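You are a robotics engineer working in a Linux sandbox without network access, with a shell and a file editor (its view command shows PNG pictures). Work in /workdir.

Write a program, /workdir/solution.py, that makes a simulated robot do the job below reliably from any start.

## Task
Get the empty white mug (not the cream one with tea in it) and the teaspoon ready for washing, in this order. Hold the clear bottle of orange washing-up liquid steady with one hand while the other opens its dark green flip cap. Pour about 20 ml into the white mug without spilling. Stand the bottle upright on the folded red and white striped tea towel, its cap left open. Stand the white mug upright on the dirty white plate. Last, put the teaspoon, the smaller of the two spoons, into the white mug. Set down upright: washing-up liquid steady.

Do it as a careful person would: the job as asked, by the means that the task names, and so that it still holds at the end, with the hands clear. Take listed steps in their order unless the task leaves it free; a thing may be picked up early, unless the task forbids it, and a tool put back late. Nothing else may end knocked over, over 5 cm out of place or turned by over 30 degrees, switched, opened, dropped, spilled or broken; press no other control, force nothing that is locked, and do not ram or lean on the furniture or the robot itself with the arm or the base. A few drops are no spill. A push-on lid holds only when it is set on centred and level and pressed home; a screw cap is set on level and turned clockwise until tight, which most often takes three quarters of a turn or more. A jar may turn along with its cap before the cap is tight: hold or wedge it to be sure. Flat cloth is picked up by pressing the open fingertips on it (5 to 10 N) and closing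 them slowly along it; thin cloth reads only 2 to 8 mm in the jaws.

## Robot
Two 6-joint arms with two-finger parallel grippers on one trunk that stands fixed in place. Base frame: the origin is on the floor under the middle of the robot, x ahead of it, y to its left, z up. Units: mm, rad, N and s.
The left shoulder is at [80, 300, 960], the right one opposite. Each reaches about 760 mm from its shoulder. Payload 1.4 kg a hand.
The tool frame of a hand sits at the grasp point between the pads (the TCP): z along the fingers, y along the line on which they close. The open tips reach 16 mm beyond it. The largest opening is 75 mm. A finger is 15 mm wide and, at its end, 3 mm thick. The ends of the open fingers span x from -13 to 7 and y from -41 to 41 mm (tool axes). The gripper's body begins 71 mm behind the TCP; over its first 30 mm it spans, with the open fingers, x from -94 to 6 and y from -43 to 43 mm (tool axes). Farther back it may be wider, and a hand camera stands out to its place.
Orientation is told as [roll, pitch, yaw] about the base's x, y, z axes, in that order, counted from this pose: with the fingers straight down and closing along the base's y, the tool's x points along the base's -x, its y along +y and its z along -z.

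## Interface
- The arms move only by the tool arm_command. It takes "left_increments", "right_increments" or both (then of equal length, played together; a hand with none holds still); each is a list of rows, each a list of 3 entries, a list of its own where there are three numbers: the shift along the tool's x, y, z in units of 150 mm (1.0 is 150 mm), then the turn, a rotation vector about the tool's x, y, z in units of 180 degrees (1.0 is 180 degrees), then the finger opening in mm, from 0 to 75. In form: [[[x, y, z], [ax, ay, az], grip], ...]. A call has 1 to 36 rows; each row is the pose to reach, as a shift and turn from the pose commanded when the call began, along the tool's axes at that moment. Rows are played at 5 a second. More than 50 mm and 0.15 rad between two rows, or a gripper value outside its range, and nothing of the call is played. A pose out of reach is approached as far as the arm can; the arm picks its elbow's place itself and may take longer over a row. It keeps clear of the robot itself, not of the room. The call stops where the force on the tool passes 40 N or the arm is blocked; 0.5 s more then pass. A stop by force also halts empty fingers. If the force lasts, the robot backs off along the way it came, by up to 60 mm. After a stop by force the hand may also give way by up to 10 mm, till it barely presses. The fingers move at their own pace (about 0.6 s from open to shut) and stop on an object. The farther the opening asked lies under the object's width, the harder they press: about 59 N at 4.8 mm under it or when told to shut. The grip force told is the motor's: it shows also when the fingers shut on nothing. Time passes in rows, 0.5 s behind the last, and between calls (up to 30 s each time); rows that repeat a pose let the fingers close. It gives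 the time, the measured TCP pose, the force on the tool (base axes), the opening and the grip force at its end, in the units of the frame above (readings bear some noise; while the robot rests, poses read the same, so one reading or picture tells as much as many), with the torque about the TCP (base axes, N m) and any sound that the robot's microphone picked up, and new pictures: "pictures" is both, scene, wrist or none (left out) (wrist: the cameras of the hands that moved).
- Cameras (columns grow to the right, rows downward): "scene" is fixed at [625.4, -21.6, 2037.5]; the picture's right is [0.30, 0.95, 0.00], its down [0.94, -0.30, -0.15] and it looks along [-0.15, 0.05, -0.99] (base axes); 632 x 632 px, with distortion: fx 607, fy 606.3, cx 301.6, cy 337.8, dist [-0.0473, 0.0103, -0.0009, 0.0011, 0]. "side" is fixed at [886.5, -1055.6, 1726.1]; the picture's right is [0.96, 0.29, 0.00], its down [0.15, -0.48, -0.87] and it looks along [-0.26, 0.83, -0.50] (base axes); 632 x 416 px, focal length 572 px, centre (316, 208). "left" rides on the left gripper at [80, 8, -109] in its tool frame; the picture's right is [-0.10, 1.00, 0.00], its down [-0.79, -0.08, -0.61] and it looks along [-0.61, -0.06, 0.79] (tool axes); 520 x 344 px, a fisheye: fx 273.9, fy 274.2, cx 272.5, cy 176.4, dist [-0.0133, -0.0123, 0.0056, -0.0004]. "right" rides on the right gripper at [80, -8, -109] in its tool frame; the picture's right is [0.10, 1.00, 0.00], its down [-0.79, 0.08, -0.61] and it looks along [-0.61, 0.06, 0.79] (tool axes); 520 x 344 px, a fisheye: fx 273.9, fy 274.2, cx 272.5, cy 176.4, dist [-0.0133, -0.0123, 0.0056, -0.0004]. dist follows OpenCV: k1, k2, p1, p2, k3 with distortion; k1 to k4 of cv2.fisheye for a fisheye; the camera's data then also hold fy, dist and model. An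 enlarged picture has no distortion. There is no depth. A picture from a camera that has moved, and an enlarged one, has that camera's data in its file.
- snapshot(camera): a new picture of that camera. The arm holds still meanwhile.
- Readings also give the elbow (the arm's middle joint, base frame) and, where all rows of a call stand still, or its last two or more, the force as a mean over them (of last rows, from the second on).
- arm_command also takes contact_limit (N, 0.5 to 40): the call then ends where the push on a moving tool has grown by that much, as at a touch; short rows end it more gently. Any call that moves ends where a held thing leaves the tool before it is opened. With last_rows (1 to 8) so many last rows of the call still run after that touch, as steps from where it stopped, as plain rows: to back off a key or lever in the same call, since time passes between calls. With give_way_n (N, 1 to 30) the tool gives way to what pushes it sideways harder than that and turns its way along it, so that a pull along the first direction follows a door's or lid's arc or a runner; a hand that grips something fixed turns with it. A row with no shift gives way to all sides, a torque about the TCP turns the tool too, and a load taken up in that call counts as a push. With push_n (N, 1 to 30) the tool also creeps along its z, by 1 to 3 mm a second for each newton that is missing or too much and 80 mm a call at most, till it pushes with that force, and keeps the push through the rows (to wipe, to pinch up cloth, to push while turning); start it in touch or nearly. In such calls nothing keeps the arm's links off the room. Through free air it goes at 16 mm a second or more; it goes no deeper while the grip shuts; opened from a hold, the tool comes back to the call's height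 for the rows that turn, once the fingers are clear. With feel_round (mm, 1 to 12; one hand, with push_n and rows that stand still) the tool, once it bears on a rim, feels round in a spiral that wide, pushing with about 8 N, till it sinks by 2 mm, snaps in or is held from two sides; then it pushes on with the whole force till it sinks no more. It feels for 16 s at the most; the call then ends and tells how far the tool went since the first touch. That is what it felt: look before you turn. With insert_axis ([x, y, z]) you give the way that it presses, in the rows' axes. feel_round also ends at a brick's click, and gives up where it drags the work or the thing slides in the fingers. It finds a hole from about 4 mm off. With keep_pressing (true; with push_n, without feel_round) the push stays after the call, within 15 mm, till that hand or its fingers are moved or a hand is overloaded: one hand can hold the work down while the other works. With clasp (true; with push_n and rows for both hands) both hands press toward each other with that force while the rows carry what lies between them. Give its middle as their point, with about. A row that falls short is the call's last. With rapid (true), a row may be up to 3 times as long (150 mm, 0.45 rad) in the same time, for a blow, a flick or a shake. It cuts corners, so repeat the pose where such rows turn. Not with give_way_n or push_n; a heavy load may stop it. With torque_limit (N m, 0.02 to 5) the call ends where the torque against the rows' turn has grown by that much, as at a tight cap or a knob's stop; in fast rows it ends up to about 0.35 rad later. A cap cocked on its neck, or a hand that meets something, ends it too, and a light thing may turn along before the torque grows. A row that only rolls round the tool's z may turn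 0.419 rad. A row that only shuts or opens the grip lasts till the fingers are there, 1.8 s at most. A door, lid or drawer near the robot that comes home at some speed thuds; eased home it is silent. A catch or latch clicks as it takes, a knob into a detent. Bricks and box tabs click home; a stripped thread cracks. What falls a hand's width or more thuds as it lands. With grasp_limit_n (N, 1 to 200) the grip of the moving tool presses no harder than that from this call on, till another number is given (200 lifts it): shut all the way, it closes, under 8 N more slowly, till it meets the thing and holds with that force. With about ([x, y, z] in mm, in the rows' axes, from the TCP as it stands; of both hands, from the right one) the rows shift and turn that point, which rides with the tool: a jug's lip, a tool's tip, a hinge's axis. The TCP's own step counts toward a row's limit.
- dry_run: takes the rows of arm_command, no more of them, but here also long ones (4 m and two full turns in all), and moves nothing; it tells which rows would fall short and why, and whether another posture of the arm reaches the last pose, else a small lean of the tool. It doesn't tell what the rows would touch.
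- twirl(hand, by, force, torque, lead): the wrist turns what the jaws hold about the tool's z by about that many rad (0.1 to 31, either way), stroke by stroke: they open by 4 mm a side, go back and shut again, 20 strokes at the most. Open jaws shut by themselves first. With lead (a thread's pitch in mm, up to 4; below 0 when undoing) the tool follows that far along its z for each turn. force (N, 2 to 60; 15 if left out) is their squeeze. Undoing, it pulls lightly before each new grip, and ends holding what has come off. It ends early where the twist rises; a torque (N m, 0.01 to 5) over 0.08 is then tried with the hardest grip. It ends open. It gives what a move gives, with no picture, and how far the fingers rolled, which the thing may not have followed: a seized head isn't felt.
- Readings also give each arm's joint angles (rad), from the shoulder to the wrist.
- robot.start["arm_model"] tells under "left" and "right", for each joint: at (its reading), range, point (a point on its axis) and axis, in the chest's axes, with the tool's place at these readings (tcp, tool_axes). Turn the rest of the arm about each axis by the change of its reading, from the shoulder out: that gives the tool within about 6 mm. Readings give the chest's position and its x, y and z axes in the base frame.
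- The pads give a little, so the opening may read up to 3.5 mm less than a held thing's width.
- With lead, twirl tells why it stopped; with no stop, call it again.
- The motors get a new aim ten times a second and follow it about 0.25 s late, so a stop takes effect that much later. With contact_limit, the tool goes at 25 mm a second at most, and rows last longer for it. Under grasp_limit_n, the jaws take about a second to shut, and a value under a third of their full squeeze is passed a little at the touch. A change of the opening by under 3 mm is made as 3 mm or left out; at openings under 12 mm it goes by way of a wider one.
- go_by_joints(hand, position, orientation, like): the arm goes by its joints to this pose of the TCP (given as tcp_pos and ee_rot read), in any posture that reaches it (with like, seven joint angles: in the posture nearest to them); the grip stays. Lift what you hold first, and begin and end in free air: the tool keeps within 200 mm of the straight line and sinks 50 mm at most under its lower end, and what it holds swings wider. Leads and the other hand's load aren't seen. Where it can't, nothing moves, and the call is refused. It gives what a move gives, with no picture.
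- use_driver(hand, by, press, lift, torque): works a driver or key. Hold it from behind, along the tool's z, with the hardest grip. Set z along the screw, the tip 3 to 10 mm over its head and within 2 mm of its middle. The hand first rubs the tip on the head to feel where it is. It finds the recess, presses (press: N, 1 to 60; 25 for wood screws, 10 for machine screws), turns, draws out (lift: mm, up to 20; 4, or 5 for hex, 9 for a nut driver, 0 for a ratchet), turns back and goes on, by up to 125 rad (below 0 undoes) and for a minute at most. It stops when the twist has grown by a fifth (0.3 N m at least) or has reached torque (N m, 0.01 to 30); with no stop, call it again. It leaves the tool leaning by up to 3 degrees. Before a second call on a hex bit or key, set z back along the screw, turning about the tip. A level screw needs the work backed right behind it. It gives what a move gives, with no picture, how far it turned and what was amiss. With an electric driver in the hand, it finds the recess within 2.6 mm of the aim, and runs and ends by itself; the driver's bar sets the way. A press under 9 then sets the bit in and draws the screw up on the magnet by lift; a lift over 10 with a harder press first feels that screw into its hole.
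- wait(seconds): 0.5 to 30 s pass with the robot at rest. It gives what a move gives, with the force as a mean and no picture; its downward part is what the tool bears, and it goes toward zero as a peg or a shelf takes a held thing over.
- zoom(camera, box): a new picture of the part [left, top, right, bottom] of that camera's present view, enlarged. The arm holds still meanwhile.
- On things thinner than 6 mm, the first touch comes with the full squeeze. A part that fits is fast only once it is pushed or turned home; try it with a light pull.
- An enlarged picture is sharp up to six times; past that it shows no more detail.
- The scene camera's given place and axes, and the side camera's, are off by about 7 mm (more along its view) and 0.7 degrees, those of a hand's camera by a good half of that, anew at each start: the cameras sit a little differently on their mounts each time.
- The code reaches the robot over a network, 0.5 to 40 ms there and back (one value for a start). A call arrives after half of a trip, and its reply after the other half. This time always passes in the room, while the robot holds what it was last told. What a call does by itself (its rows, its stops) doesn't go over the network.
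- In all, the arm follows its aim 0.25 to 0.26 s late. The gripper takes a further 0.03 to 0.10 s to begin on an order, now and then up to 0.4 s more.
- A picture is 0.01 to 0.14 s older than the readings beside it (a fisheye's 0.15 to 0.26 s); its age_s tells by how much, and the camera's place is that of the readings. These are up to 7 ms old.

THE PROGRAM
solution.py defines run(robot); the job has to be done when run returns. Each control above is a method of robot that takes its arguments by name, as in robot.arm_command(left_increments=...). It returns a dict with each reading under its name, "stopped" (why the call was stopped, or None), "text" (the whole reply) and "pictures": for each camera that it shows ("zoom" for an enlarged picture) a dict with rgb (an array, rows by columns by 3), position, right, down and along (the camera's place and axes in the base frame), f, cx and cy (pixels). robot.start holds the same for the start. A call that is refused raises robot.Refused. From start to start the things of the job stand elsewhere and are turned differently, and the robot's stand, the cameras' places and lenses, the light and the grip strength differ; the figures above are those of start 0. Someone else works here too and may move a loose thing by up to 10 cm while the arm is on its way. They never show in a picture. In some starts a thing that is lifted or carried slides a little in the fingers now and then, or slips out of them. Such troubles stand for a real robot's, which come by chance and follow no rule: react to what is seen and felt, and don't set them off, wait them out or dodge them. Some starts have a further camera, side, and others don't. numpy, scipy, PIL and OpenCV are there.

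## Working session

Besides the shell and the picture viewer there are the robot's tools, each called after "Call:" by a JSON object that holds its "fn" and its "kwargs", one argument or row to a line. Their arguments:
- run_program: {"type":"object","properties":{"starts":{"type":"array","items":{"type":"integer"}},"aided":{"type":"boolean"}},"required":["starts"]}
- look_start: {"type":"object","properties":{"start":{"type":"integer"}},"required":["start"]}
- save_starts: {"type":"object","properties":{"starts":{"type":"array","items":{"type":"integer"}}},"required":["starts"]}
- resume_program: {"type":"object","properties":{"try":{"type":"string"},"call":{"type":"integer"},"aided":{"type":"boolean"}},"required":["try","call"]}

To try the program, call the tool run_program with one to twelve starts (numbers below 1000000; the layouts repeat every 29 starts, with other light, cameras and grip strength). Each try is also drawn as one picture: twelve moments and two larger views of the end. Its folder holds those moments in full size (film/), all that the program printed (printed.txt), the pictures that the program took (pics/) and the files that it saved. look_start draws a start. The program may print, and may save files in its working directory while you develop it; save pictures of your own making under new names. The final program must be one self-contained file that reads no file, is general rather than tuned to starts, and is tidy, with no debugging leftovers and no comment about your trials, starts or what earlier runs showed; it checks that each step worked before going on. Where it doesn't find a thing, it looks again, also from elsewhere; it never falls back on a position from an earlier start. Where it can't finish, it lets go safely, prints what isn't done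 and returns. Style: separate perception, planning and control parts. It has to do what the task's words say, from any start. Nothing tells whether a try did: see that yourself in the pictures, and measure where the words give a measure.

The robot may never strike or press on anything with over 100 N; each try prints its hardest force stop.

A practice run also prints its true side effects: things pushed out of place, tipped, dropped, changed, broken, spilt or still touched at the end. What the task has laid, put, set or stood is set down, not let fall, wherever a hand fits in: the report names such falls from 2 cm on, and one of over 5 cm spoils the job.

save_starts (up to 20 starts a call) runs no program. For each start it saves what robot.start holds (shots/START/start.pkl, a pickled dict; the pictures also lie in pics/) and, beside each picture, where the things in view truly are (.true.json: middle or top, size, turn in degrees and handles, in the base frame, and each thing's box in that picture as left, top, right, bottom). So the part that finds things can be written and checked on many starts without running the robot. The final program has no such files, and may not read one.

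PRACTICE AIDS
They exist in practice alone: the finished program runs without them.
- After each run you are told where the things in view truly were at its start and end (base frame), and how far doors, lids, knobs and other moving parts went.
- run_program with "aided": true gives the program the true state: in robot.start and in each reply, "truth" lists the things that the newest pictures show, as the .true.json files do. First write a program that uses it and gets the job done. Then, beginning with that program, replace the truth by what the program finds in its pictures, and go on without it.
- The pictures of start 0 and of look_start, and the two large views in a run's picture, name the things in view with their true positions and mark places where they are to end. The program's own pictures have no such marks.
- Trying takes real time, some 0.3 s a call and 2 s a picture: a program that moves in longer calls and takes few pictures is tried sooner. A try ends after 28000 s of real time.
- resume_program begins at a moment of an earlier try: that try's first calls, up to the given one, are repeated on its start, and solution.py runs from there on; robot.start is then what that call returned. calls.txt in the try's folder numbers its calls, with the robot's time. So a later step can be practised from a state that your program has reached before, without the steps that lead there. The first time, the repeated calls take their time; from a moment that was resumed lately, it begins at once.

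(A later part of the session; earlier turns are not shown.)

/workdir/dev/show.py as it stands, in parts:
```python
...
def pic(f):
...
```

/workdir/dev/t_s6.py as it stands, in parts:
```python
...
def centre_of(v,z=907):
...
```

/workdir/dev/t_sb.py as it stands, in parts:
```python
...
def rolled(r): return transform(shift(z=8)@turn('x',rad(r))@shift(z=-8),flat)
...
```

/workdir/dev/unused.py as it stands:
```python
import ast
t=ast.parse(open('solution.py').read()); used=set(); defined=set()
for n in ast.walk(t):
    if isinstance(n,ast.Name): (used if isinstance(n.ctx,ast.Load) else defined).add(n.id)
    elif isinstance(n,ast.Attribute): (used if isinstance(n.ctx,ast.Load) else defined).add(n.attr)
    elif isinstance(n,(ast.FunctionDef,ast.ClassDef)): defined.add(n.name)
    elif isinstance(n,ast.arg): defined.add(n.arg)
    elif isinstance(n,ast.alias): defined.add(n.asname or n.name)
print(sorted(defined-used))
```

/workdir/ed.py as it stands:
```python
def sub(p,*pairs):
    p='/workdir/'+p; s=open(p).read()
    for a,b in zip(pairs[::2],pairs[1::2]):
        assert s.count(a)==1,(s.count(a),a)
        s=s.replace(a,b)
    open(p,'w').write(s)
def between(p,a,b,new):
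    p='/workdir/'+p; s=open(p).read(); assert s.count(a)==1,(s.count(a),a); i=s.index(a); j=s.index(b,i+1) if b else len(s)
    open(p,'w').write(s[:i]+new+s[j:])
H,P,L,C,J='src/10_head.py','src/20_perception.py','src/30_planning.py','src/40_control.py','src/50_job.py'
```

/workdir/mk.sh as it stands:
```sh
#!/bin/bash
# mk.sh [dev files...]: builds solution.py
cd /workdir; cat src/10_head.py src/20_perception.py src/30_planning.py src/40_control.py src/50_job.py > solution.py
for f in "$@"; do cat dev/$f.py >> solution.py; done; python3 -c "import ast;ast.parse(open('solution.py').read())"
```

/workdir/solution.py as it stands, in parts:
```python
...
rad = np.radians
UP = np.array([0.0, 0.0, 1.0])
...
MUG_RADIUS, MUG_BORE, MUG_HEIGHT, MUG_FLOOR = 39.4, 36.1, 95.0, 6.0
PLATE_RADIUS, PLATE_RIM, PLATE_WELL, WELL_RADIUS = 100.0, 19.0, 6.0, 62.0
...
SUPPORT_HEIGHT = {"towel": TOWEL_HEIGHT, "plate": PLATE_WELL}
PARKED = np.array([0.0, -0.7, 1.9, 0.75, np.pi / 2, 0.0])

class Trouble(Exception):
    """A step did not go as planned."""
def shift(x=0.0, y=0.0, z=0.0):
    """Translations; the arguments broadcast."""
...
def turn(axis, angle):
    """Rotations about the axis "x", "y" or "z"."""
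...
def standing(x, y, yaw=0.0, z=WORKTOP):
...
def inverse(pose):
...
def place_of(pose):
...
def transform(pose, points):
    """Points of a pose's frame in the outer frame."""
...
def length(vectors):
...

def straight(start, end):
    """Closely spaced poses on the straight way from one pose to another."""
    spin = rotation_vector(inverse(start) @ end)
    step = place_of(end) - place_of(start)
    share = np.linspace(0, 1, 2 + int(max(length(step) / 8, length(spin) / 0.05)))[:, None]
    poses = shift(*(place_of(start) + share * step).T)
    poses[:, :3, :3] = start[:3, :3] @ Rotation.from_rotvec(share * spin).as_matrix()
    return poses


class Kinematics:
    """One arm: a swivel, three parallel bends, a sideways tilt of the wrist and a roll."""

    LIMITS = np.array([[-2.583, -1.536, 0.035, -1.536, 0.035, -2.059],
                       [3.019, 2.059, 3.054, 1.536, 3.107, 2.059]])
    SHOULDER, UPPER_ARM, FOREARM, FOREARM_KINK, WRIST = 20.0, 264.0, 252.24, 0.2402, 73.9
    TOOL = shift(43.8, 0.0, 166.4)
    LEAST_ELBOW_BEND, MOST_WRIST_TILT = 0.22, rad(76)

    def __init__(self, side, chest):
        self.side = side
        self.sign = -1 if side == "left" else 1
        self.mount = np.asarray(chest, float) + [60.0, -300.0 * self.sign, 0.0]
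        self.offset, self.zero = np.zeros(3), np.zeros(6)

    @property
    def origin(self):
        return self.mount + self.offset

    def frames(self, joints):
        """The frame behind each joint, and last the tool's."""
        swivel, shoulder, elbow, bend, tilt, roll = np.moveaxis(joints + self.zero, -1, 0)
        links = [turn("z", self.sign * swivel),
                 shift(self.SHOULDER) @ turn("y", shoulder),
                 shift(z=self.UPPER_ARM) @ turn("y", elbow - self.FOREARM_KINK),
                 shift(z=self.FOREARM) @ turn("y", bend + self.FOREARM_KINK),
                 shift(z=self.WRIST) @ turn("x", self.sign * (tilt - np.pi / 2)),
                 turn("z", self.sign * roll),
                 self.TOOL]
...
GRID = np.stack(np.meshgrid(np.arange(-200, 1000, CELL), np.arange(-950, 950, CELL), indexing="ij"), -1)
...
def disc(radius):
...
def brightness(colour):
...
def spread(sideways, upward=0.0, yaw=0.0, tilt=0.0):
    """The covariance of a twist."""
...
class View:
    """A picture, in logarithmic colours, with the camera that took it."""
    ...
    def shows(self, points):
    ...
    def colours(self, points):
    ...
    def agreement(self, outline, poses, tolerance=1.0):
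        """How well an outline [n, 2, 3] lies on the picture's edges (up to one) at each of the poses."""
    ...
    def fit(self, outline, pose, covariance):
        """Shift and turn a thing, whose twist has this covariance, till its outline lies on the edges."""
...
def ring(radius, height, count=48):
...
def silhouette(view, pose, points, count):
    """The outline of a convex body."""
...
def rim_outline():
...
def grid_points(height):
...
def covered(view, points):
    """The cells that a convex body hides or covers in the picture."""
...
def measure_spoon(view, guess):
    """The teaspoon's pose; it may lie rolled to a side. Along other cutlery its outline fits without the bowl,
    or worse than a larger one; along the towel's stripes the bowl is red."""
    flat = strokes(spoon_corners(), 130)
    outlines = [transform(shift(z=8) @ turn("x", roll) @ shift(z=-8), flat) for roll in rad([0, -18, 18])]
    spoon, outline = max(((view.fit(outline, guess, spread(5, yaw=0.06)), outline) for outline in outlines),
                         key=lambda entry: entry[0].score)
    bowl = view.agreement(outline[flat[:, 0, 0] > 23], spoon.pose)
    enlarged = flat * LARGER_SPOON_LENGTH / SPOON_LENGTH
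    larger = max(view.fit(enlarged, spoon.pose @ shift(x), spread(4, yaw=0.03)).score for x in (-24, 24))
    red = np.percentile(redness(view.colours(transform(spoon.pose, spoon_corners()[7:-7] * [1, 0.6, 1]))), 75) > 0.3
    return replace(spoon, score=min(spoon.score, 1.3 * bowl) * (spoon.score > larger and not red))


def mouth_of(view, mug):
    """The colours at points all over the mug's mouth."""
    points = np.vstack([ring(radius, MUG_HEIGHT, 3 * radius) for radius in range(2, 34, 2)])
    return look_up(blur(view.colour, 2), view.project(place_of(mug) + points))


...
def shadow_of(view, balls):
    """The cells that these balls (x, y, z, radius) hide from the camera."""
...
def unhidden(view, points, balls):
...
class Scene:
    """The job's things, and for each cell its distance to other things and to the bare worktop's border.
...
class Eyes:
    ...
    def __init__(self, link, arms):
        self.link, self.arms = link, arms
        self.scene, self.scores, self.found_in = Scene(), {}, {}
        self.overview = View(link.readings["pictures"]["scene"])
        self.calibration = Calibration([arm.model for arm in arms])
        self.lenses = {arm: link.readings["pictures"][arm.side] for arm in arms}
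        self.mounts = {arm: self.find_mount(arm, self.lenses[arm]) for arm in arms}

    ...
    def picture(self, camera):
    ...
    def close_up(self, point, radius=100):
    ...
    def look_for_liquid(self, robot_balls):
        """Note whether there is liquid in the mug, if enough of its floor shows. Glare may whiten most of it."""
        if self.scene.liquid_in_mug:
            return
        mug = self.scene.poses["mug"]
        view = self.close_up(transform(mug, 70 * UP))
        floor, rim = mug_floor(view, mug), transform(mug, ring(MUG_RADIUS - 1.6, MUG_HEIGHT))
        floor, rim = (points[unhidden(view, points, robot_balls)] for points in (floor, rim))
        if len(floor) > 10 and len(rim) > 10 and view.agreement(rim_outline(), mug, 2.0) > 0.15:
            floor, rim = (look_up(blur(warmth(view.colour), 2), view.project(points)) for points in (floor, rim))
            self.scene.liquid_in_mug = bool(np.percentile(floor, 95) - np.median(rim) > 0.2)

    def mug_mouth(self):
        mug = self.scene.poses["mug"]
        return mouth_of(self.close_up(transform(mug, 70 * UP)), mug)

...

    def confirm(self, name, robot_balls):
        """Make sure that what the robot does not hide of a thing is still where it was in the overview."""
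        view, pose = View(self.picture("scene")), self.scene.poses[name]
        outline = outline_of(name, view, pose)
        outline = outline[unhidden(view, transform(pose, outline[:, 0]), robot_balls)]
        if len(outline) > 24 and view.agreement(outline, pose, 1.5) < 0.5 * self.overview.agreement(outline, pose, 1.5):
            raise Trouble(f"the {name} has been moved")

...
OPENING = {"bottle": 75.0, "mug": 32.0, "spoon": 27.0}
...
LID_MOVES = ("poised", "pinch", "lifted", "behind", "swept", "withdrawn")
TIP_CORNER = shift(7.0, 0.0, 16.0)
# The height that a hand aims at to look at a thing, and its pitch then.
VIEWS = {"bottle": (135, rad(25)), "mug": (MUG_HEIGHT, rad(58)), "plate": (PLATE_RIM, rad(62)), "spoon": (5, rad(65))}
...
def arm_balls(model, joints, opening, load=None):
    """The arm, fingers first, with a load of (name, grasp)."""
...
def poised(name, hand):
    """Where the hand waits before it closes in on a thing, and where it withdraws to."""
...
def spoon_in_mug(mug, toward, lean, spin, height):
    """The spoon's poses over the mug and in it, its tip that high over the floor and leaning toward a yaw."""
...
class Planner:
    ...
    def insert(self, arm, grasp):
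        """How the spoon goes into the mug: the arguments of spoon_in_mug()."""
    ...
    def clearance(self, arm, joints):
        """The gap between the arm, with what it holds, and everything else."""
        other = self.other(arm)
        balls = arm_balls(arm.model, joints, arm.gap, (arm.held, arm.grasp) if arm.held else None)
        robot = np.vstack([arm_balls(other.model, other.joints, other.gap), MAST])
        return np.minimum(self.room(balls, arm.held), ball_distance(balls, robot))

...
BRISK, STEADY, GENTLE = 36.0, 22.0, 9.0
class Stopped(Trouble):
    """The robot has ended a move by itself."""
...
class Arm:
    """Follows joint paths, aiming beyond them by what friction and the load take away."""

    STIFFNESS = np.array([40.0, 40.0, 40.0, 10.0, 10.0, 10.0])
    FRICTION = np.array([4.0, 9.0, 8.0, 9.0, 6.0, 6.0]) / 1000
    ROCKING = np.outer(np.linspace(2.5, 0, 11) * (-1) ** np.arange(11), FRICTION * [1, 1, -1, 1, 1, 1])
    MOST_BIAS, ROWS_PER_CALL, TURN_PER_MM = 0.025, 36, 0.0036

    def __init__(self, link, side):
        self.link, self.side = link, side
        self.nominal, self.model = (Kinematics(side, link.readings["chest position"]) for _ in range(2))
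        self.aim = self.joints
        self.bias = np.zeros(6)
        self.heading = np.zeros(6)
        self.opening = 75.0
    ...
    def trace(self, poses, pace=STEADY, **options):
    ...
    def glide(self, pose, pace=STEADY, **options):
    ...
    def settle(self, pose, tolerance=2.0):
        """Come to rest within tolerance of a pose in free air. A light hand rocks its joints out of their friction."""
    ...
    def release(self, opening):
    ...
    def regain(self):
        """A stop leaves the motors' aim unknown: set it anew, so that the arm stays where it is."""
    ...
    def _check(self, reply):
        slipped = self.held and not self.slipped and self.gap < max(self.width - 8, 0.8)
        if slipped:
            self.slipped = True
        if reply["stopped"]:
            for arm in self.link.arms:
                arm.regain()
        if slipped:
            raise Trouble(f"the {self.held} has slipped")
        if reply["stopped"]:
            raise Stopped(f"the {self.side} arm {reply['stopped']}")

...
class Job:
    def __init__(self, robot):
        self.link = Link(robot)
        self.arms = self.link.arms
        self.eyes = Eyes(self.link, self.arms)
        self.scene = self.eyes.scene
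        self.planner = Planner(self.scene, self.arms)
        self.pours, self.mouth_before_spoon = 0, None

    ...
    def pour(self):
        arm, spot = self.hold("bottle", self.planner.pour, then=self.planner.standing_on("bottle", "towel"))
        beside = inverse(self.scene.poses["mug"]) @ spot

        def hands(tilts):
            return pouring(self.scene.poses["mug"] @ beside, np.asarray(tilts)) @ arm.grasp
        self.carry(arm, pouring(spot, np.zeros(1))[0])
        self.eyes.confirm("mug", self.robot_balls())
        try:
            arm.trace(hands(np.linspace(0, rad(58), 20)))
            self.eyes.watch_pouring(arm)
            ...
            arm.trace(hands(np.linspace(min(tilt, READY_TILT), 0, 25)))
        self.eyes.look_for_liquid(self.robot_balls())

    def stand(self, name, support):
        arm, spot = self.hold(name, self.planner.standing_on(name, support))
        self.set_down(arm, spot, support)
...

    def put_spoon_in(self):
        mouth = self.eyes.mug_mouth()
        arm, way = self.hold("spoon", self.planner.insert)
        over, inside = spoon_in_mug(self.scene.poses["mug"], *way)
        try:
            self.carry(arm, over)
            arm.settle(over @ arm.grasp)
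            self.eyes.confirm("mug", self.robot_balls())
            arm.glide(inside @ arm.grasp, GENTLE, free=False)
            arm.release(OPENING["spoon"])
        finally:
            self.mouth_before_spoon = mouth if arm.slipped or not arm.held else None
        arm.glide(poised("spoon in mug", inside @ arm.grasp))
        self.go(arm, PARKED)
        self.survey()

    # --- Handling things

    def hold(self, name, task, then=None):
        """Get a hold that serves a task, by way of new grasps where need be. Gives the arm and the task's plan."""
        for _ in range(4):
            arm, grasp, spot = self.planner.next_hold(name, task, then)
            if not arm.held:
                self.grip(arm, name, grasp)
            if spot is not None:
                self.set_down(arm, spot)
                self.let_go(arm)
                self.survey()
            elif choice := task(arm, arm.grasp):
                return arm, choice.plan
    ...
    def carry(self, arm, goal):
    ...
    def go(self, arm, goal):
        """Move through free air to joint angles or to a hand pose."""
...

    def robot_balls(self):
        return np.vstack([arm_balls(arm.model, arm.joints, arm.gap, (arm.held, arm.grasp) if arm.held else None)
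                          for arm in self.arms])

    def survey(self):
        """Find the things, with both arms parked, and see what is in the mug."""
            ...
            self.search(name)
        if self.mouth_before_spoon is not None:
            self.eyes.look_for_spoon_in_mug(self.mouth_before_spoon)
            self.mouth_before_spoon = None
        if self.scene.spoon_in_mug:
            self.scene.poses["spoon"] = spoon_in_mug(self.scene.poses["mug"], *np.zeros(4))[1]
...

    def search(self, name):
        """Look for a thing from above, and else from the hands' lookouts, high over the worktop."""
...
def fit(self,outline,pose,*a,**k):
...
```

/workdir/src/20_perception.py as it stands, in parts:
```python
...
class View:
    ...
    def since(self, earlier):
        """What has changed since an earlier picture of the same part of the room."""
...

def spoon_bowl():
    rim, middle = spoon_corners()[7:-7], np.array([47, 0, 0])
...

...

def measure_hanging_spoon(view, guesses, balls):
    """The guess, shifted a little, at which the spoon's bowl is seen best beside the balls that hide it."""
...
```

View /workdir/view/a.png

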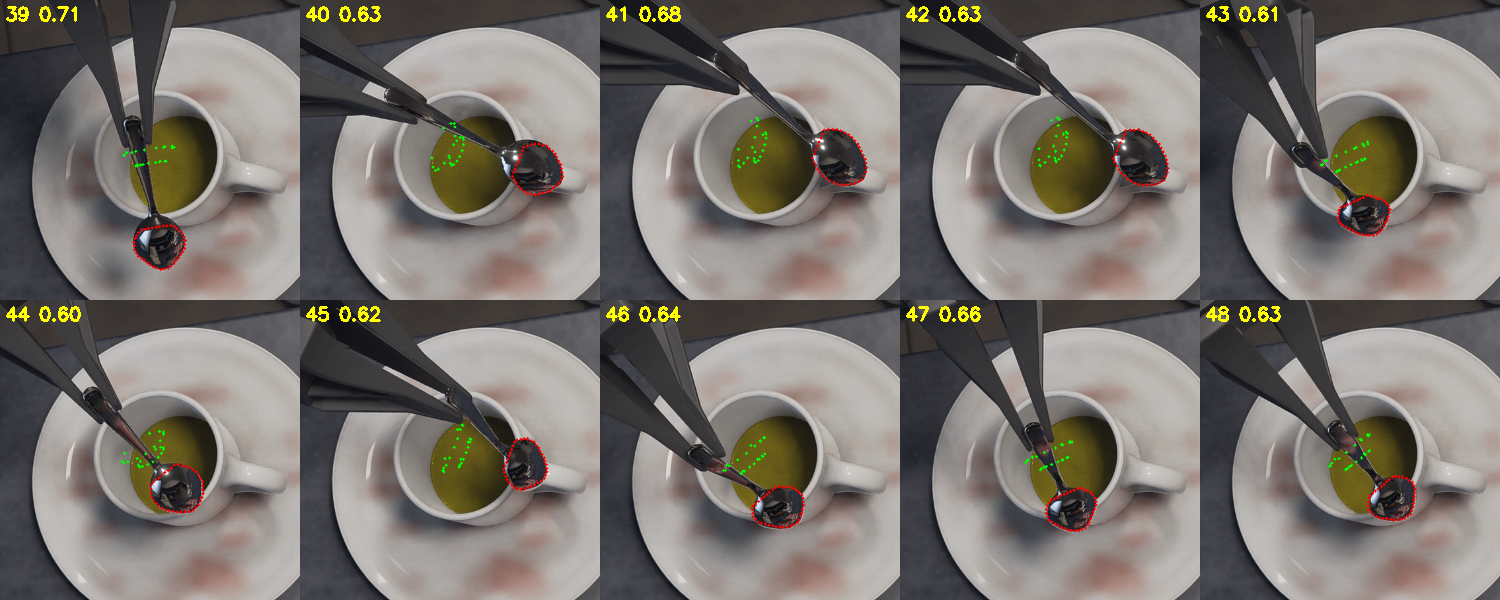

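```bash
cd /workdir && export PYTHONPATH=$PYTHONPATH:.:dev && cat > /tmp/e2.py <<'E'
from ed import *
between(P,'def measure_hanging_spoon(','def mouth_of(','''def measure_hanging_spoon(view, guesses, rolls, balls):
    """The guess, shifted a little, at which the spoon's bowl is seen best beside the balls that hide it."""
    sightings = []
    for guess, roll in product(guesses, rolls):
        outline = silhouette(view, guess, transform(rolled(roll), spoon_bowl()), 40)
        seen = view.fit(outline, guess, spread(4))
        shown = unhidden(view, transform(seen.pose, outline[:, 0]), balls, 4)
        sightings.append(replace(seen, score=seen.score * (shown.mean() > 0.7)))
    return max(sightings, key=lambda sighting: sighting.score)


def bowl_beside(view, earlier, mug, balls):
    """Whether something dark and as wide as the spoon's bowl has come beside a mug since an earlier picture."""
    points = grid_points(PLATE_WELL)
    around = (length(GRID - place_of(mug)[:2]) < 120) & view.shows(points) & earlier.shows(points)
    hidden = covered(view, transform(mug, ring(MUG_RADIUS, MUG_HEIGHT))) | shadow_of(view, balls)
    darker = np.uint8((brightness(view.colours(points) - earlier.colours(points)) < -0.4) & around & (hidden == 0))
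    return cv2.erode(cv2.morphologyEx(darker, cv2.MORPH_CLOSE, disc(4)), disc(8)).any()


''')
sub(P,'''def spoon_bowl():''','''def rolled(angle):
    """The spoon's roll about its length, in its own frame."""
    return shift(z=8) @ turn("x", angle) @ shift(z=-8)


def spoon_bowl():''',
'transform(shift(z=8) @ turn("x", roll) @ shift(z=-8), flat)','transform(rolled(roll), flat)',
'''        self.scene, self.scores, self.found_in = Scene(), {}, {}
''','''        self.scene, self.scores, self.found_in, self.mug_before = Scene(), {}, {}, None
''',
'''        mug = self.scene.poses["mug"]
        view = self.close_up(transform(mug, 70 * UP))
        floor, rim''','''        mug = self.scene.poses["mug"]
        view = self.close_up(transform(mug, 70 * UP))
        floor, rim''')
between(P,'    def mug_mouth(self):','    def confirm(','''    def mug_view(self, mug):
        return self.close_up(transform(mug, 70 * UP), 130)

    def remember_mug(self):
        """Keep a picture of the mug without the spoon, to compare later ones with."""
        mug = self.scene.poses["mug"]
        self.mug_before = self.mug_view(mug), mug

    def swung_grasp(self, arm, robot_balls):
        """The grasp as it is now, if the spoon over the mug is seen to have swung between the fingertips.
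        Nearly shut fingers hold it by its faces."""
        earlier, mug = self.mug_before
        spoon, tips = arm.pose @ inverse(arm.grasp), arm.pose @ TIP_CORNER
        guesses = tips @ turn("y", rad(np.arange(-72, 73, 6))) @ inverse(tips) @ spoon
        rolls = rad([-90, 90] if arm.gap < 4 else [0])
        seen = measure_hanging_spoon(self.mug_view(mug).since(earlier), guesses, rolls, robot_balls)
        miss = transform(seen.pose - spoon, spoon_bowl().mean(0))
        return inverse(seen.pose) @ arm.pose if seen.score > 0.42 and length(miss[:2]) > 12 else None

    def look_for_spoon_in_mug(self, robot_balls):
        """Note whether something has come into the mug's mouth, other than a spoon that leans on it from outside."""
        (earlier, mug_earlier), mug = self.mug_before, self.scene.poses["mug"]
        view = self.mug_view(mug)
        change = mouth_of(view, mug) - mouth_of(earlier, mug_earlier)
        in_mouth = np.mean(abs(change - np.median(change, 0)).max(-1) > 0.3) > 0.015
        self.scene.spoon_in_mug = in_mouth and not bowl_beside(view, earlier, mug, robot_balls)

''')
sub(L,'TIP_CORNER = shift(7.0, 0.0, 16.0)\n','')
sub(H,'PARKED = np.array','TIP_CORNER = np.array([[1, 0, 0, 7.0], [0, 1, 0, 0], [0, 0, 1, 16.0], [0, 0, 0, 1]])\nPARKED = np.array') if 0 else None
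sub(H,'''def straight(start, end):''','''def straight(start, end):''')
sub(H,'''class Kinematics:''','''# The fingertips' corner on the camera's side, in the tool's frame.
TIP_CORNER = shift(7.0, 0.0, 16.0)


class Kinematics:''')
between(J,'    def put_spoon_in(self):','    # --- Handling things','''    def put_spoon_in(self):
        arm, way = self.hold("spoon", self.planner.insert)
        try:
            inside = self.aim_spoon(arm, way)
            arm.glide(inside, GENTLE, free=False)
            arm.release(OPENING["spoon"])
        finally:
            self.spoon_let_go = arm.slipped or not arm.held
        arm.glide(poised("spoon in mug", inside))
        self.go(arm, PARKED)
        self.survey()

    def aim_spoon(self, arm, way):
        """Bring the spoon's bowl over the mug, however it hangs, and give the hand's pose that has it inside."""
        for _ in range(3):
            over, inside = spoon_in_mug(self.scene.poses["mug"], *way)
            self.carry(arm, over)
            arm.settle(over @ arm.grasp)
            self.eyes.confirm("mug", self.robot_balls())
            grasp = self.eyes.swung_grasp(arm, self.robot_balls(loads=False))
            if grasp is None:
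                return inside @ arm.grasp
            choice = self.planner.insert(arm, grasp)
            if not choice:
                break
            arm.grasp, way = grasp, choice.plan
        raise Trouble("the spoon hangs askew in the fingers")

''')
sub(J,'self.pours, self.mouth_before_spoon = 0, None','self.pours, self.spoon_let_go = 0, False',
'''    def robot_balls(self):
        return np.vstack([arm_balls(arm.model, arm.joints, arm.gap, (arm.held, arm.grasp) if arm.held else None)
                          for arm in self.arms])
''','''    def robot_balls(self, loads=True):
        return np.vstack([arm_balls(arm.model, arm.joints, arm.gap, arm.load if loads else None) for arm in self.arms])
''',
'''        if self.mouth_before_spoon is not None:
            self.eyes.look_for_spoon_in_mug(self.mouth_before_spoon)
            self.mouth_before_spoon = None
''','''        if self.spoon_let_go:
            self.eyes.look_for_spoon_in_mug(self.robot_balls())
            self.spoon_let_go = False
''',
'''            self.eyes.look_for_liquid(self.robot_balls())
            self.search("spoon")
''','''            self.eyes.look_for_liquid(self.robot_balls())
            self.eyes.remember_mug()
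            self.search("spoon")
''')
sub(L,'arm.gap, (arm.held, arm.grasp) if arm.held else None)','arm.gap, arm.load)')
sub(C,'''    @property
    def laden(self):''','''    @property
    def load(self):
        return (self.held, self.grasp) if self.held else None

    @property
    def laden(self):''',
'''        if reply["stopped"]:
            for arm in self.link.arms:
                arm.regain()
''','''        stopped = reply["stopped"] or abs(self.aim - self.joints).max() > self.MOST_LAG and "has fallen short"
        if stopped:
            for arm in self.link.arms:
                arm.regain()
''',
'''        if reply["stopped"]:
            raise Stopped(f"the {self.side} arm {reply['stopped']}")''','''        if stopped:
            raise Stopped(f"the {self.side} arm {stopped}")''',
'MOST_BIAS, ROWS_PER_CALL, TURN_PER_MM = 0.025, 36, 0.0036','MOST_BIAS, MOST_LAG, ROWS_PER_CALL, TURN_PER_MM = 0.025, 0.5, 36, 0.0036')
E
python3 /tmp/e2.py && ./mk.sh && python3 dev/unused.py; awk 'length>120' solution.py
# largest joint lag ever logged in a move that was not stopped
python3 - <<'E'
import glob,re,numpy as np
L=[]
for f in glob.glob('runs/0[4-7]*/trace.txt'):
    for l in open(f):
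        m=re.search(r'lag \[[^\]]*\] \[([^\]]*)\]',l)
        if m and 'stopped' not in l and 'regain' not in l:
            L.append((abs(np.array(m[1].split(),float)).max(),f[5:-10],l[:70]))
L.sort(reverse=True); print(len(L))
for x in L[:25]: print(x)
E
cat > dev/t_bb.py <<'E'
exec(open('dev/t_s6.py').read().split("ims=[]")[0])
import json
for pre in sys.argv[1:]:
  out=[]
  for run in sorted(glob.glob('runs/%s_*'%pre)):
    run=run[5:]; got=[]
    for f in sorted(glob.glob(f'runs/{run}/pics/*_zoom.json'))[-14:]:
        if json.load(open(f))['position'][2]<1800: continue
        v=View(pic(f[5:-5])); G=standing(*centre_of(v,970))
        if v.agreement(rim_outline(),G,8.)>.04: got.append((f,v,G))
    good=[(f,v,s) for f,v,G in got[-6:] for s in [v.fit(rim_outline(),G,spread(5,3))] if s.score>.5]
    if len(good)<3: continue
    a,b=(good[-4:-3] or good[:1])[0],good[-1]
    if length(place_of(a[2].pose-b[2].pose))>15: continue
    out.append('%s:%d'%(run[9:],bowl_beside(b[1],a[1],b[2].pose,np.zeros((0,4)))))
  print(pre,' '.join(out),flush=True)
E
python3 dev/t_bb.py 066 064 061 056 055 051
```

```text
['_', '__bool__', '__init__']
15454
(np.float64(108.9), '070_start69', '166 238.7 r H go<carry<run<<module><_run_code<_run_module_as_main at [')
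(np.float64(108.9), '070_start69', '165 238.7 r 23 go<carry<run<<module><_run_code at [ 473.3 -109.4 1052.')
(np.float64(104.2), '070_start308', '135 203.4 r 24 go<carry<run<<module><_run_code at [ 403.7 -557.6 1014.')
(np.float64(84.0), '070_start292', '225 347.5 l 26 go<carry<run<<module><_run_code at [ 491.9  413.5 1059.')
(np.float64(83.8), '070_start297', '204 285.7 r H go<carry<run<<module><_run_code<_run_module_as_main at [')
(np.float64(83.8), '070_start297', '203 285.7 r 33 go<carry<run<<module><_run_code at [ 387.5 -265.2 1291.')
(np.float64(83.7), '070_start292', '163 253.4 l 27 go<carry<run<<module><_run_code at [ 485.6  -31.6 1094.')
(np.float64(63.2), '070_start297', '114 160.1 r 21 carry<set_down<clear_hands<run at [ 492.8 -271.4 1228. ')
(np.float64(62.9), '070_start297', '113 155.2 r H go<carry<run<<module><_run_code<_run_module_as_main at [')
(np.float64(62.9), '070_start297', '112 155.2 r 20 go<carry<run<<module><_run_code at [ 350.1 -217.  1105.')
(np.float64(54.8), '070_start291', '191 262.8 r 24 go<carry<run<<module><_run_code at [ 557.6 -247.8 1102.')
(np.float64(41.3), '070_start69', '168 238.7 r 31 go<carry<set_down<clear_hands at [ 473.3 -109.4 1052.8]')
(np.float64(41.3), '070_start69', '167 238.7 r 33 go<carry<set_down<clear_hands at [ 473.3 -109.4 1052.8]')
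(np.float64(37.6), '061_start51', '152 212.4 l H carry<set_down<stand<<lambda> at [ 696.3   39.2 1093.9] ')
(np.float64(36.7), '051_start77', '149 198.5 l H carry<set_down<stand<<lambda> at [ 718.4   70.8 1063.7] ')
(np.float64(36.3), '061_start52', '300 393.5 r 22 go<carry<put_spoon_in<run<run at [ 511.9 -215.5 1144.3]')
(np.float64(35.5), '061_start53', '100 135.1 l H carry<set_down<stand<<lambda> at [ 675.3    2.5 1099.4] ')
(np.float64(35.3), '048_start3', '100 128.8 l H carry<set_down<stand<<lambda> at [ 722.8  115.6 1080.4] ')
(np.float64(35.2), '051_start61', '98 131.0 l H carry<set_down<stand<<lambda> at [ 721.1  133.3 1094.7] y')
(np.float64(20.8), '069_start299', '161 206.0 r 5 carry<set_down<clear_hands<run at [ 509.7 -302.  1015.5]')
(np.float64(15.5), '069_start299', '88 113.6 r H glide<run<<module><_run_code<_run_module_as_main at [ 556')
(np.float64(15.5), '069_start299', '87 113.6 r 4 glide<run<<module><_run_code at [ 556.6 -286.8 1006.2] y9')
(np.float64(14.9), '069_start81', '166 205.4 r 6 carry<set_down<run<<module> at [ 423.6 -430.7  921.6] y-')
(np.float64(14.5), '069_start81', '160 201.8 r H glide<run<<module><_run_code<_run_module_as_main at [ 42')
(np.float64(14.5), '069_start81', '159 201.8 r 4 glide<run<<module><_run_code at [ 423.5 -428.7 1005.4] y')
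066 291:1 292:0 293:0 296:0 297:0 298:0 299:0 304:0 305:0 307:0 308:0 309:0
064 142:0 29:0 33:0 34:0 68:0 69:0 70:0 71:0 74:0 78:0 79:0 81:0
061 132:0 135:0 49:0 50:0 51:0 53:0 54:0 55:0 56:0 57:0 84:0
056 103:0 105:0 106:0 20:0 21:0 22:0 23:0 24:0 25:0 27:0 28:0
055 130:0 133:0 88:0 93:0 94:0 96:0 98:0 99:0
051 100:0 101:0 104:1 60:0 61:0 64:0 65:0 66:0 67:0 73:0 76:0 77:0
```

```bash
cd /workdir && ls && ls src dev && wc -l src/* solution.py && grep -n "MOST_LAG" -n src/* 
```

```text
dev
ed.py
mk.sh
pics
pics.py
runs
scenes
sheet.py
shots
solution.py
src
start0
view
dev:
b1.py
b2.py
c1.py
c2.py
drop.py
e1.py
e2.py
e3.py
e4.py
e5.py
e6.py
e7.py
e8.py
f1.py
handview.py
harness.py
hg.py
hp.py
l6_0.pkl
l6_1.pkl
layouts.py
lib0.py
lidset.pkl
lk.py
looks.py
p1.py
peek.py
pics.py
pt.sh
s1.py
s2.py
show.py
sq.py
t_bb.py
t_bp.py
t_bv.py
t_bw.py
t_bx.py
t_by.py
t_bz.py
t_chi.py
t_cl.py
t_fa.py
t_fb.py
t_fc.py
t_gap.py
t_geo.py
t_hg.py
t_hh.py
t_l5.py
t_l6.py
t_l7.py
t_l8.py
t_l9.py
t_lid.py
t_lid2.py
t_lid3.py
t_lid4.py
t_liq.py
t_lk2.py
t_look.py
t_lv.py
t_map.py
t_ml.py
t_mouth.py
t_mu.py
t_mug.py
t_mv.py
t_plan.py
t_pud.py
t_q.py
t_q2.py
t_s6.py
t_s7.py
t_s8.py
t_s9.py
t_sa.py
t_sb.py
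t_scene.py
t_set.py
t_sp.py
t_sp2.py
t_sp3.py
t_sp4.py
t_sp5.py
t_wp.py
t_wq.py
t_wr.py
tr.sh
unused.py
z1.py

src:
10_head.py
20_perception.py
30_planning.py
40_control.py
50_job.py
   189 src/10_head.py
   842 src/20_perception.py
   438 src/30_planning.py
   237 src/40_control.py
   337 src/50_job.py
  2043 solution.py
  4086 total
src/40_control.py:42:    MOST_BIAS, MOST_LAG, ROWS_PER_CALL, TURN_PER_MM = 0.025, 0.5, 36, 0.0036
src/40_control.py:193:        stopped = reply["stopped"] or abs(self.aim - self.joints).max() > self.MOST_LAG and "has fallen short"
```

```bash
cd /workdir && cat src/40*
```

```text
# ======================================================================================
# Control: moving the soft arms
# ======================================================================================

BRISK, STEADY, GENTLE = 36.0, 22.0, 9.0


class Stopped(Trouble):
    """The robot has ended a move by itself."""


class Link:
    """The line to the robot; it keeps the newest readings."""

    def __init__(self, robot):
        self.robot = robot
        self.readings = dict(robot.start)
        self.arms = [Arm(self, side) for side in ("left", "right")]

    def attempt(self, control, **arguments):
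        """The reply to a call, or None if it is refused."""
        try:
            reply = getattr(self.robot, control)(**arguments)
        except self.robot.Refused:
            return None
        self.readings.update(reply)
        return reply

    def call(self, control, **arguments):
        reply = self.attempt(control, **arguments)
        if reply is None:
            raise Trouble(f"{control} was refused")
        return reply


class Arm:
    """Follows joint paths, aiming beyond them by what friction and the load take away."""

    STIFFNESS = np.array([40.0, 40.0, 40.0, 10.0, 10.0, 10.0])
    FRICTION = np.array([4.0, 9.0, 8.0, 9.0, 6.0, 6.0]) / 1000
    ROCKING = np.outer(np.linspace(2.5, 0, 11) * (-1) ** np.arange(11), FRICTION * [1, 1, -1, 1, 1, 1])
    MOST_BIAS, MOST_LAG, ROWS_PER_CALL, TURN_PER_MM = 0.025, 0.5, 36, 0.0036

    def __init__(self, link, side):
        self.link, self.side = link, side
        self.nominal, self.model = (Kinematics(side, link.readings["chest position"]) for _ in range(2))
        self.aim = self.joints
        self.bias = np.zeros(6)
        self.heading = np.zeros(6)
        self.opening = 75.0
        self.weight, self.weight_centre = 0.0, np.zeros(3)
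        self.held, self.grasp, self.width = None, None, None
        self.lifted = self.slipped = False

    @property
    def joints(self):
        return np.delete(np.array(self.link.readings[self.side + "_joint angles"]), 2)

    @property
    def pose(self):
        return self.model.pose(self.joints)

    @property
    def gap(self):
        return self.link.readings[self.side + "_opening"]

    @property
    def load(self):
        return (self.held, self.grasp) if self.held else None

    @property
    def laden(self):
        return self.weight > 1

    def sag(self, joints):
        """How far each joint gives under one newton of load."""
        return -self.model.jacobian(joints, self.weight_centre)[..., 2] / 1000 / self.STIFFNESS

    def follow(self, path, pace=STEADY, weight=None, free=True):
        """Follow a joint path. weight is the load at its end; free says that nothing is touched there."""
        before, self.weight = self.weight, self.weight if weight is None else weight
        path = self._paced(path, pace)
        weights = np.linspace(before, self.weight, len(path) + 1)[1:]
        self._play(path + self._lead(path) - weights[:, None] * self.sag(path))
        if free:
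            if not self.laden and abs(path[-1] - self.joints).max() > 0.02:
                self._hop(self.aim)
            self._learn(path[-1] - self.joints)

    def trace(self, poses, pace=STEADY, **options):
        path, slack = self.model.solve(poses)
        if slack.min() < -0.12:
            raise Trouble(f"the {self.side} hand cannot reach along its way")
        self.follow(path, pace, **options)

    def glide(self, pose, pace=STEADY, **options):
        self.trace(straight(self.pose, pose), pace, **options)

    def settle(self, pose, tolerance=2.0):
        """Come to rest within tolerance of a pose in free air. A light hand rocks its joints out of their friction."""
        for _ in range(3 if self.laden else 5):
            miss = inverse(self.pose) @ pose
            distance = length(place_of(miss))
            if distance < tolerance and length(rotation_vector(miss)) < max(0.02, tolerance / 120):
                return
            if self.laden or distance > 8:
                self.glide(pose, GENTLE)
            else:
                goal, self.heading = self.model.solve(pose)[0], np.zeros(6)
                self._play_rows(goal + self.bias + self.ROCKING)
                self._learn(goal - self.joints)

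    def touch_down(self, pose, above, below=27, yielding=3.5):
        """Sink in steps from above a pose to below it, or till the hand trails by yielding more than it did."""
        self.glide(shift(z=above) @ pose, GENTLE, free=False)
        lags = [place_of(self.pose - pose)[2] - above]
        for height in np.arange(above - 5, -below, -5):
            self.trace(straight(shift(z=height + 5) @ pose, shift(z=height) @ pose), GENTLE, free=False)
            lags.append(place_of(self.pose - pose)[2] - height)
            if lags[-1] > max(min(lags), 0) + yielding:
                break

    def bear_down(self, depth):
        """Give up the load's weight and aim that much lower than the hand is."""
        self.glide(shift(z=-depth) @ self.pose, GENTLE, weight=0.0, free=False)

    def beat(self, poses):
        """Pass through these poses at five a second."""
        path = self.model.solve(poses)[0]
        self._play_rows(path + self._lead(path) - self.weight * self.sag(path), rapid=True)

    def fingers(self, opening, squeeze=200):
        self.opening = float(opening)
        self._send(np.array([self.aim] * 3), grasp_limit_n=squeeze)

    def take(self, name, grasp):
        self.held, self.grasp, self.width = name, grasp, self.gap
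        self.lifted = self.slipped = False

    def release(self, opening):
        self.held, self.weight = None, 0.0
        self.fingers(opening)

    def regain(self):
        """A stop leaves the motors' aim unknown: set it anew, so that the arm stays where it is."""
        self.aim = self.joints
        self._go_by_joints(self.joints + self.bias - self.weight * self.sag(self.joints))

    def _play(self, aims):
        """Rows take the lag of a laden arm for a blockage, so that one goes in hops."""
        if not self.laden:
            return self._play_rows(aims)
        for aim in aims:
            if not self._hop(aim):
                self._play_rows([aim])

    def _play_rows(self, aims, rapid=False):
        """Send the motors through these joint angles, one row each where a row can step that far."""
        aims = np.vstack([self.aim, aims])
        travel, spin = self._steps(aims)
        parts = np.ceil(np.maximum(travel / 48, spin / 0.145).clip(1e-9) / (3 if rapid else 1)).astype(int)
        rows = np.concatenate([np.linspace(a, b, n + 1)[1:] for a, b, n in zip(aims, aims[1:], parts)])
        for batch in np.array_split(rows, -(-len(rows) // self.ROWS_PER_CALL)):
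            self._send(batch, rapid=rapid)

    def _send(self, aims, **options):
        rows = [[(place_of(move) / 150).tolist(), (rotation_vector(move) / np.pi).tolist(), self.opening]
                for move in inverse(self.nominal.pose(self.aim)) @ self.nominal.pose(aims)]
        reply = self.link.call("arm_command", **{self.side + "_increments": rows}, **options)
        self.aim = aims[-1]
        self._check(reply)

    def _hop(self, aim):
        """Set the motors' aim outright, and tell whether the robot allowed it."""
        reply = self._go_by_joints(aim)
        if reply:
            self._check(reply)
        return bool(reply)

    def _go_by_joints(self, aim):
        pose = self.nominal.pose(aim)
        angles = Rotation.from_matrix(pose[:3, :3] * [-1, 1, -1]).as_euler("xyz")
        reply = self.link.attempt("go_by_joints", hand=self.side, position=place_of(pose).tolist(),
                                  orientation=angles.tolist(), like=np.insert(aim, 2, 0).tolist())
        if reply:
            self.aim = aim
        return reply

    def _check(self, reply):
        slipped = self.held and not self.slipped and self.gap < max(self.width - 8, 0.8)
        if slipped:
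            self.slipped = True
        stopped = reply["stopped"] or abs(self.aim - self.joints).max() > self.MOST_LAG and "has fallen short"
        if stopped:
            for arm in self.link.arms:
                arm.regain()
        if slipped:
            raise Trouble(f"the {self.held} has slipped")
        if stopped:
            raise Stopped(f"the {self.side} arm {stopped}")

    def _learn(self, miss):
        """Put a miss down to the load as far as it fits, and else to a bias of the joints."""
        if self.laden:
            sag = self.sag(self.joints)
            extra = -0.6 * (sag @ miss) / (sag @ sag)
            self.weight, miss = self.weight + extra, miss + extra * sag
        self.bias = (self.bias + 0.5 * miss).clip(-self.MOST_BIAS, self.MOST_BIAS)

    def _steps(self, path):
        poses = self.nominal.pose(path)
        moves = inverse(poses[:-1]) @ poses[1:]
        return length(place_of(moves)), length(rotation_vector(moves))

    def _paced(self, path, pace):
        """The path in rows of at most pace mm, eased at both ends, or in somewhat longer hops."""
        travel, spin = self._steps(path)
        along = np.concatenate([[0], np.cumsum(np.maximum(travel, spin / self.TURN_PER_MM) + 1e-6)])
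        if self.laden or along[-1] < 6:
            speed = np.ones(int(along[-1] / pace / 1.5) + 1)
        else:
            rows = np.arange(int(along[-1] / pace + 2.5))
            speed = np.minimum(np.minimum(rows, rows[::-1]) + 1, 3)
        marks = np.cumsum(speed) / speed.sum() * along[-1]
        return np.stack([np.interp(marks, along, joint) for joint in path.T], -1)

    def _lead(self, path):
        """The learnt bias, and a lead over friction in the way that each joint last moved."""
        last, leads = self.joints, []
        for joints in path:
            moving = abs(joints - last) > 0.0015
            self.heading = np.where(moving, np.sign(joints - last), self.heading)
            last = np.where(moving, joints, last)
            leads.append(self.bias + self.FRICTION * (1 + self.weight / 5) * self.heading)
        return np.array(leads)
```

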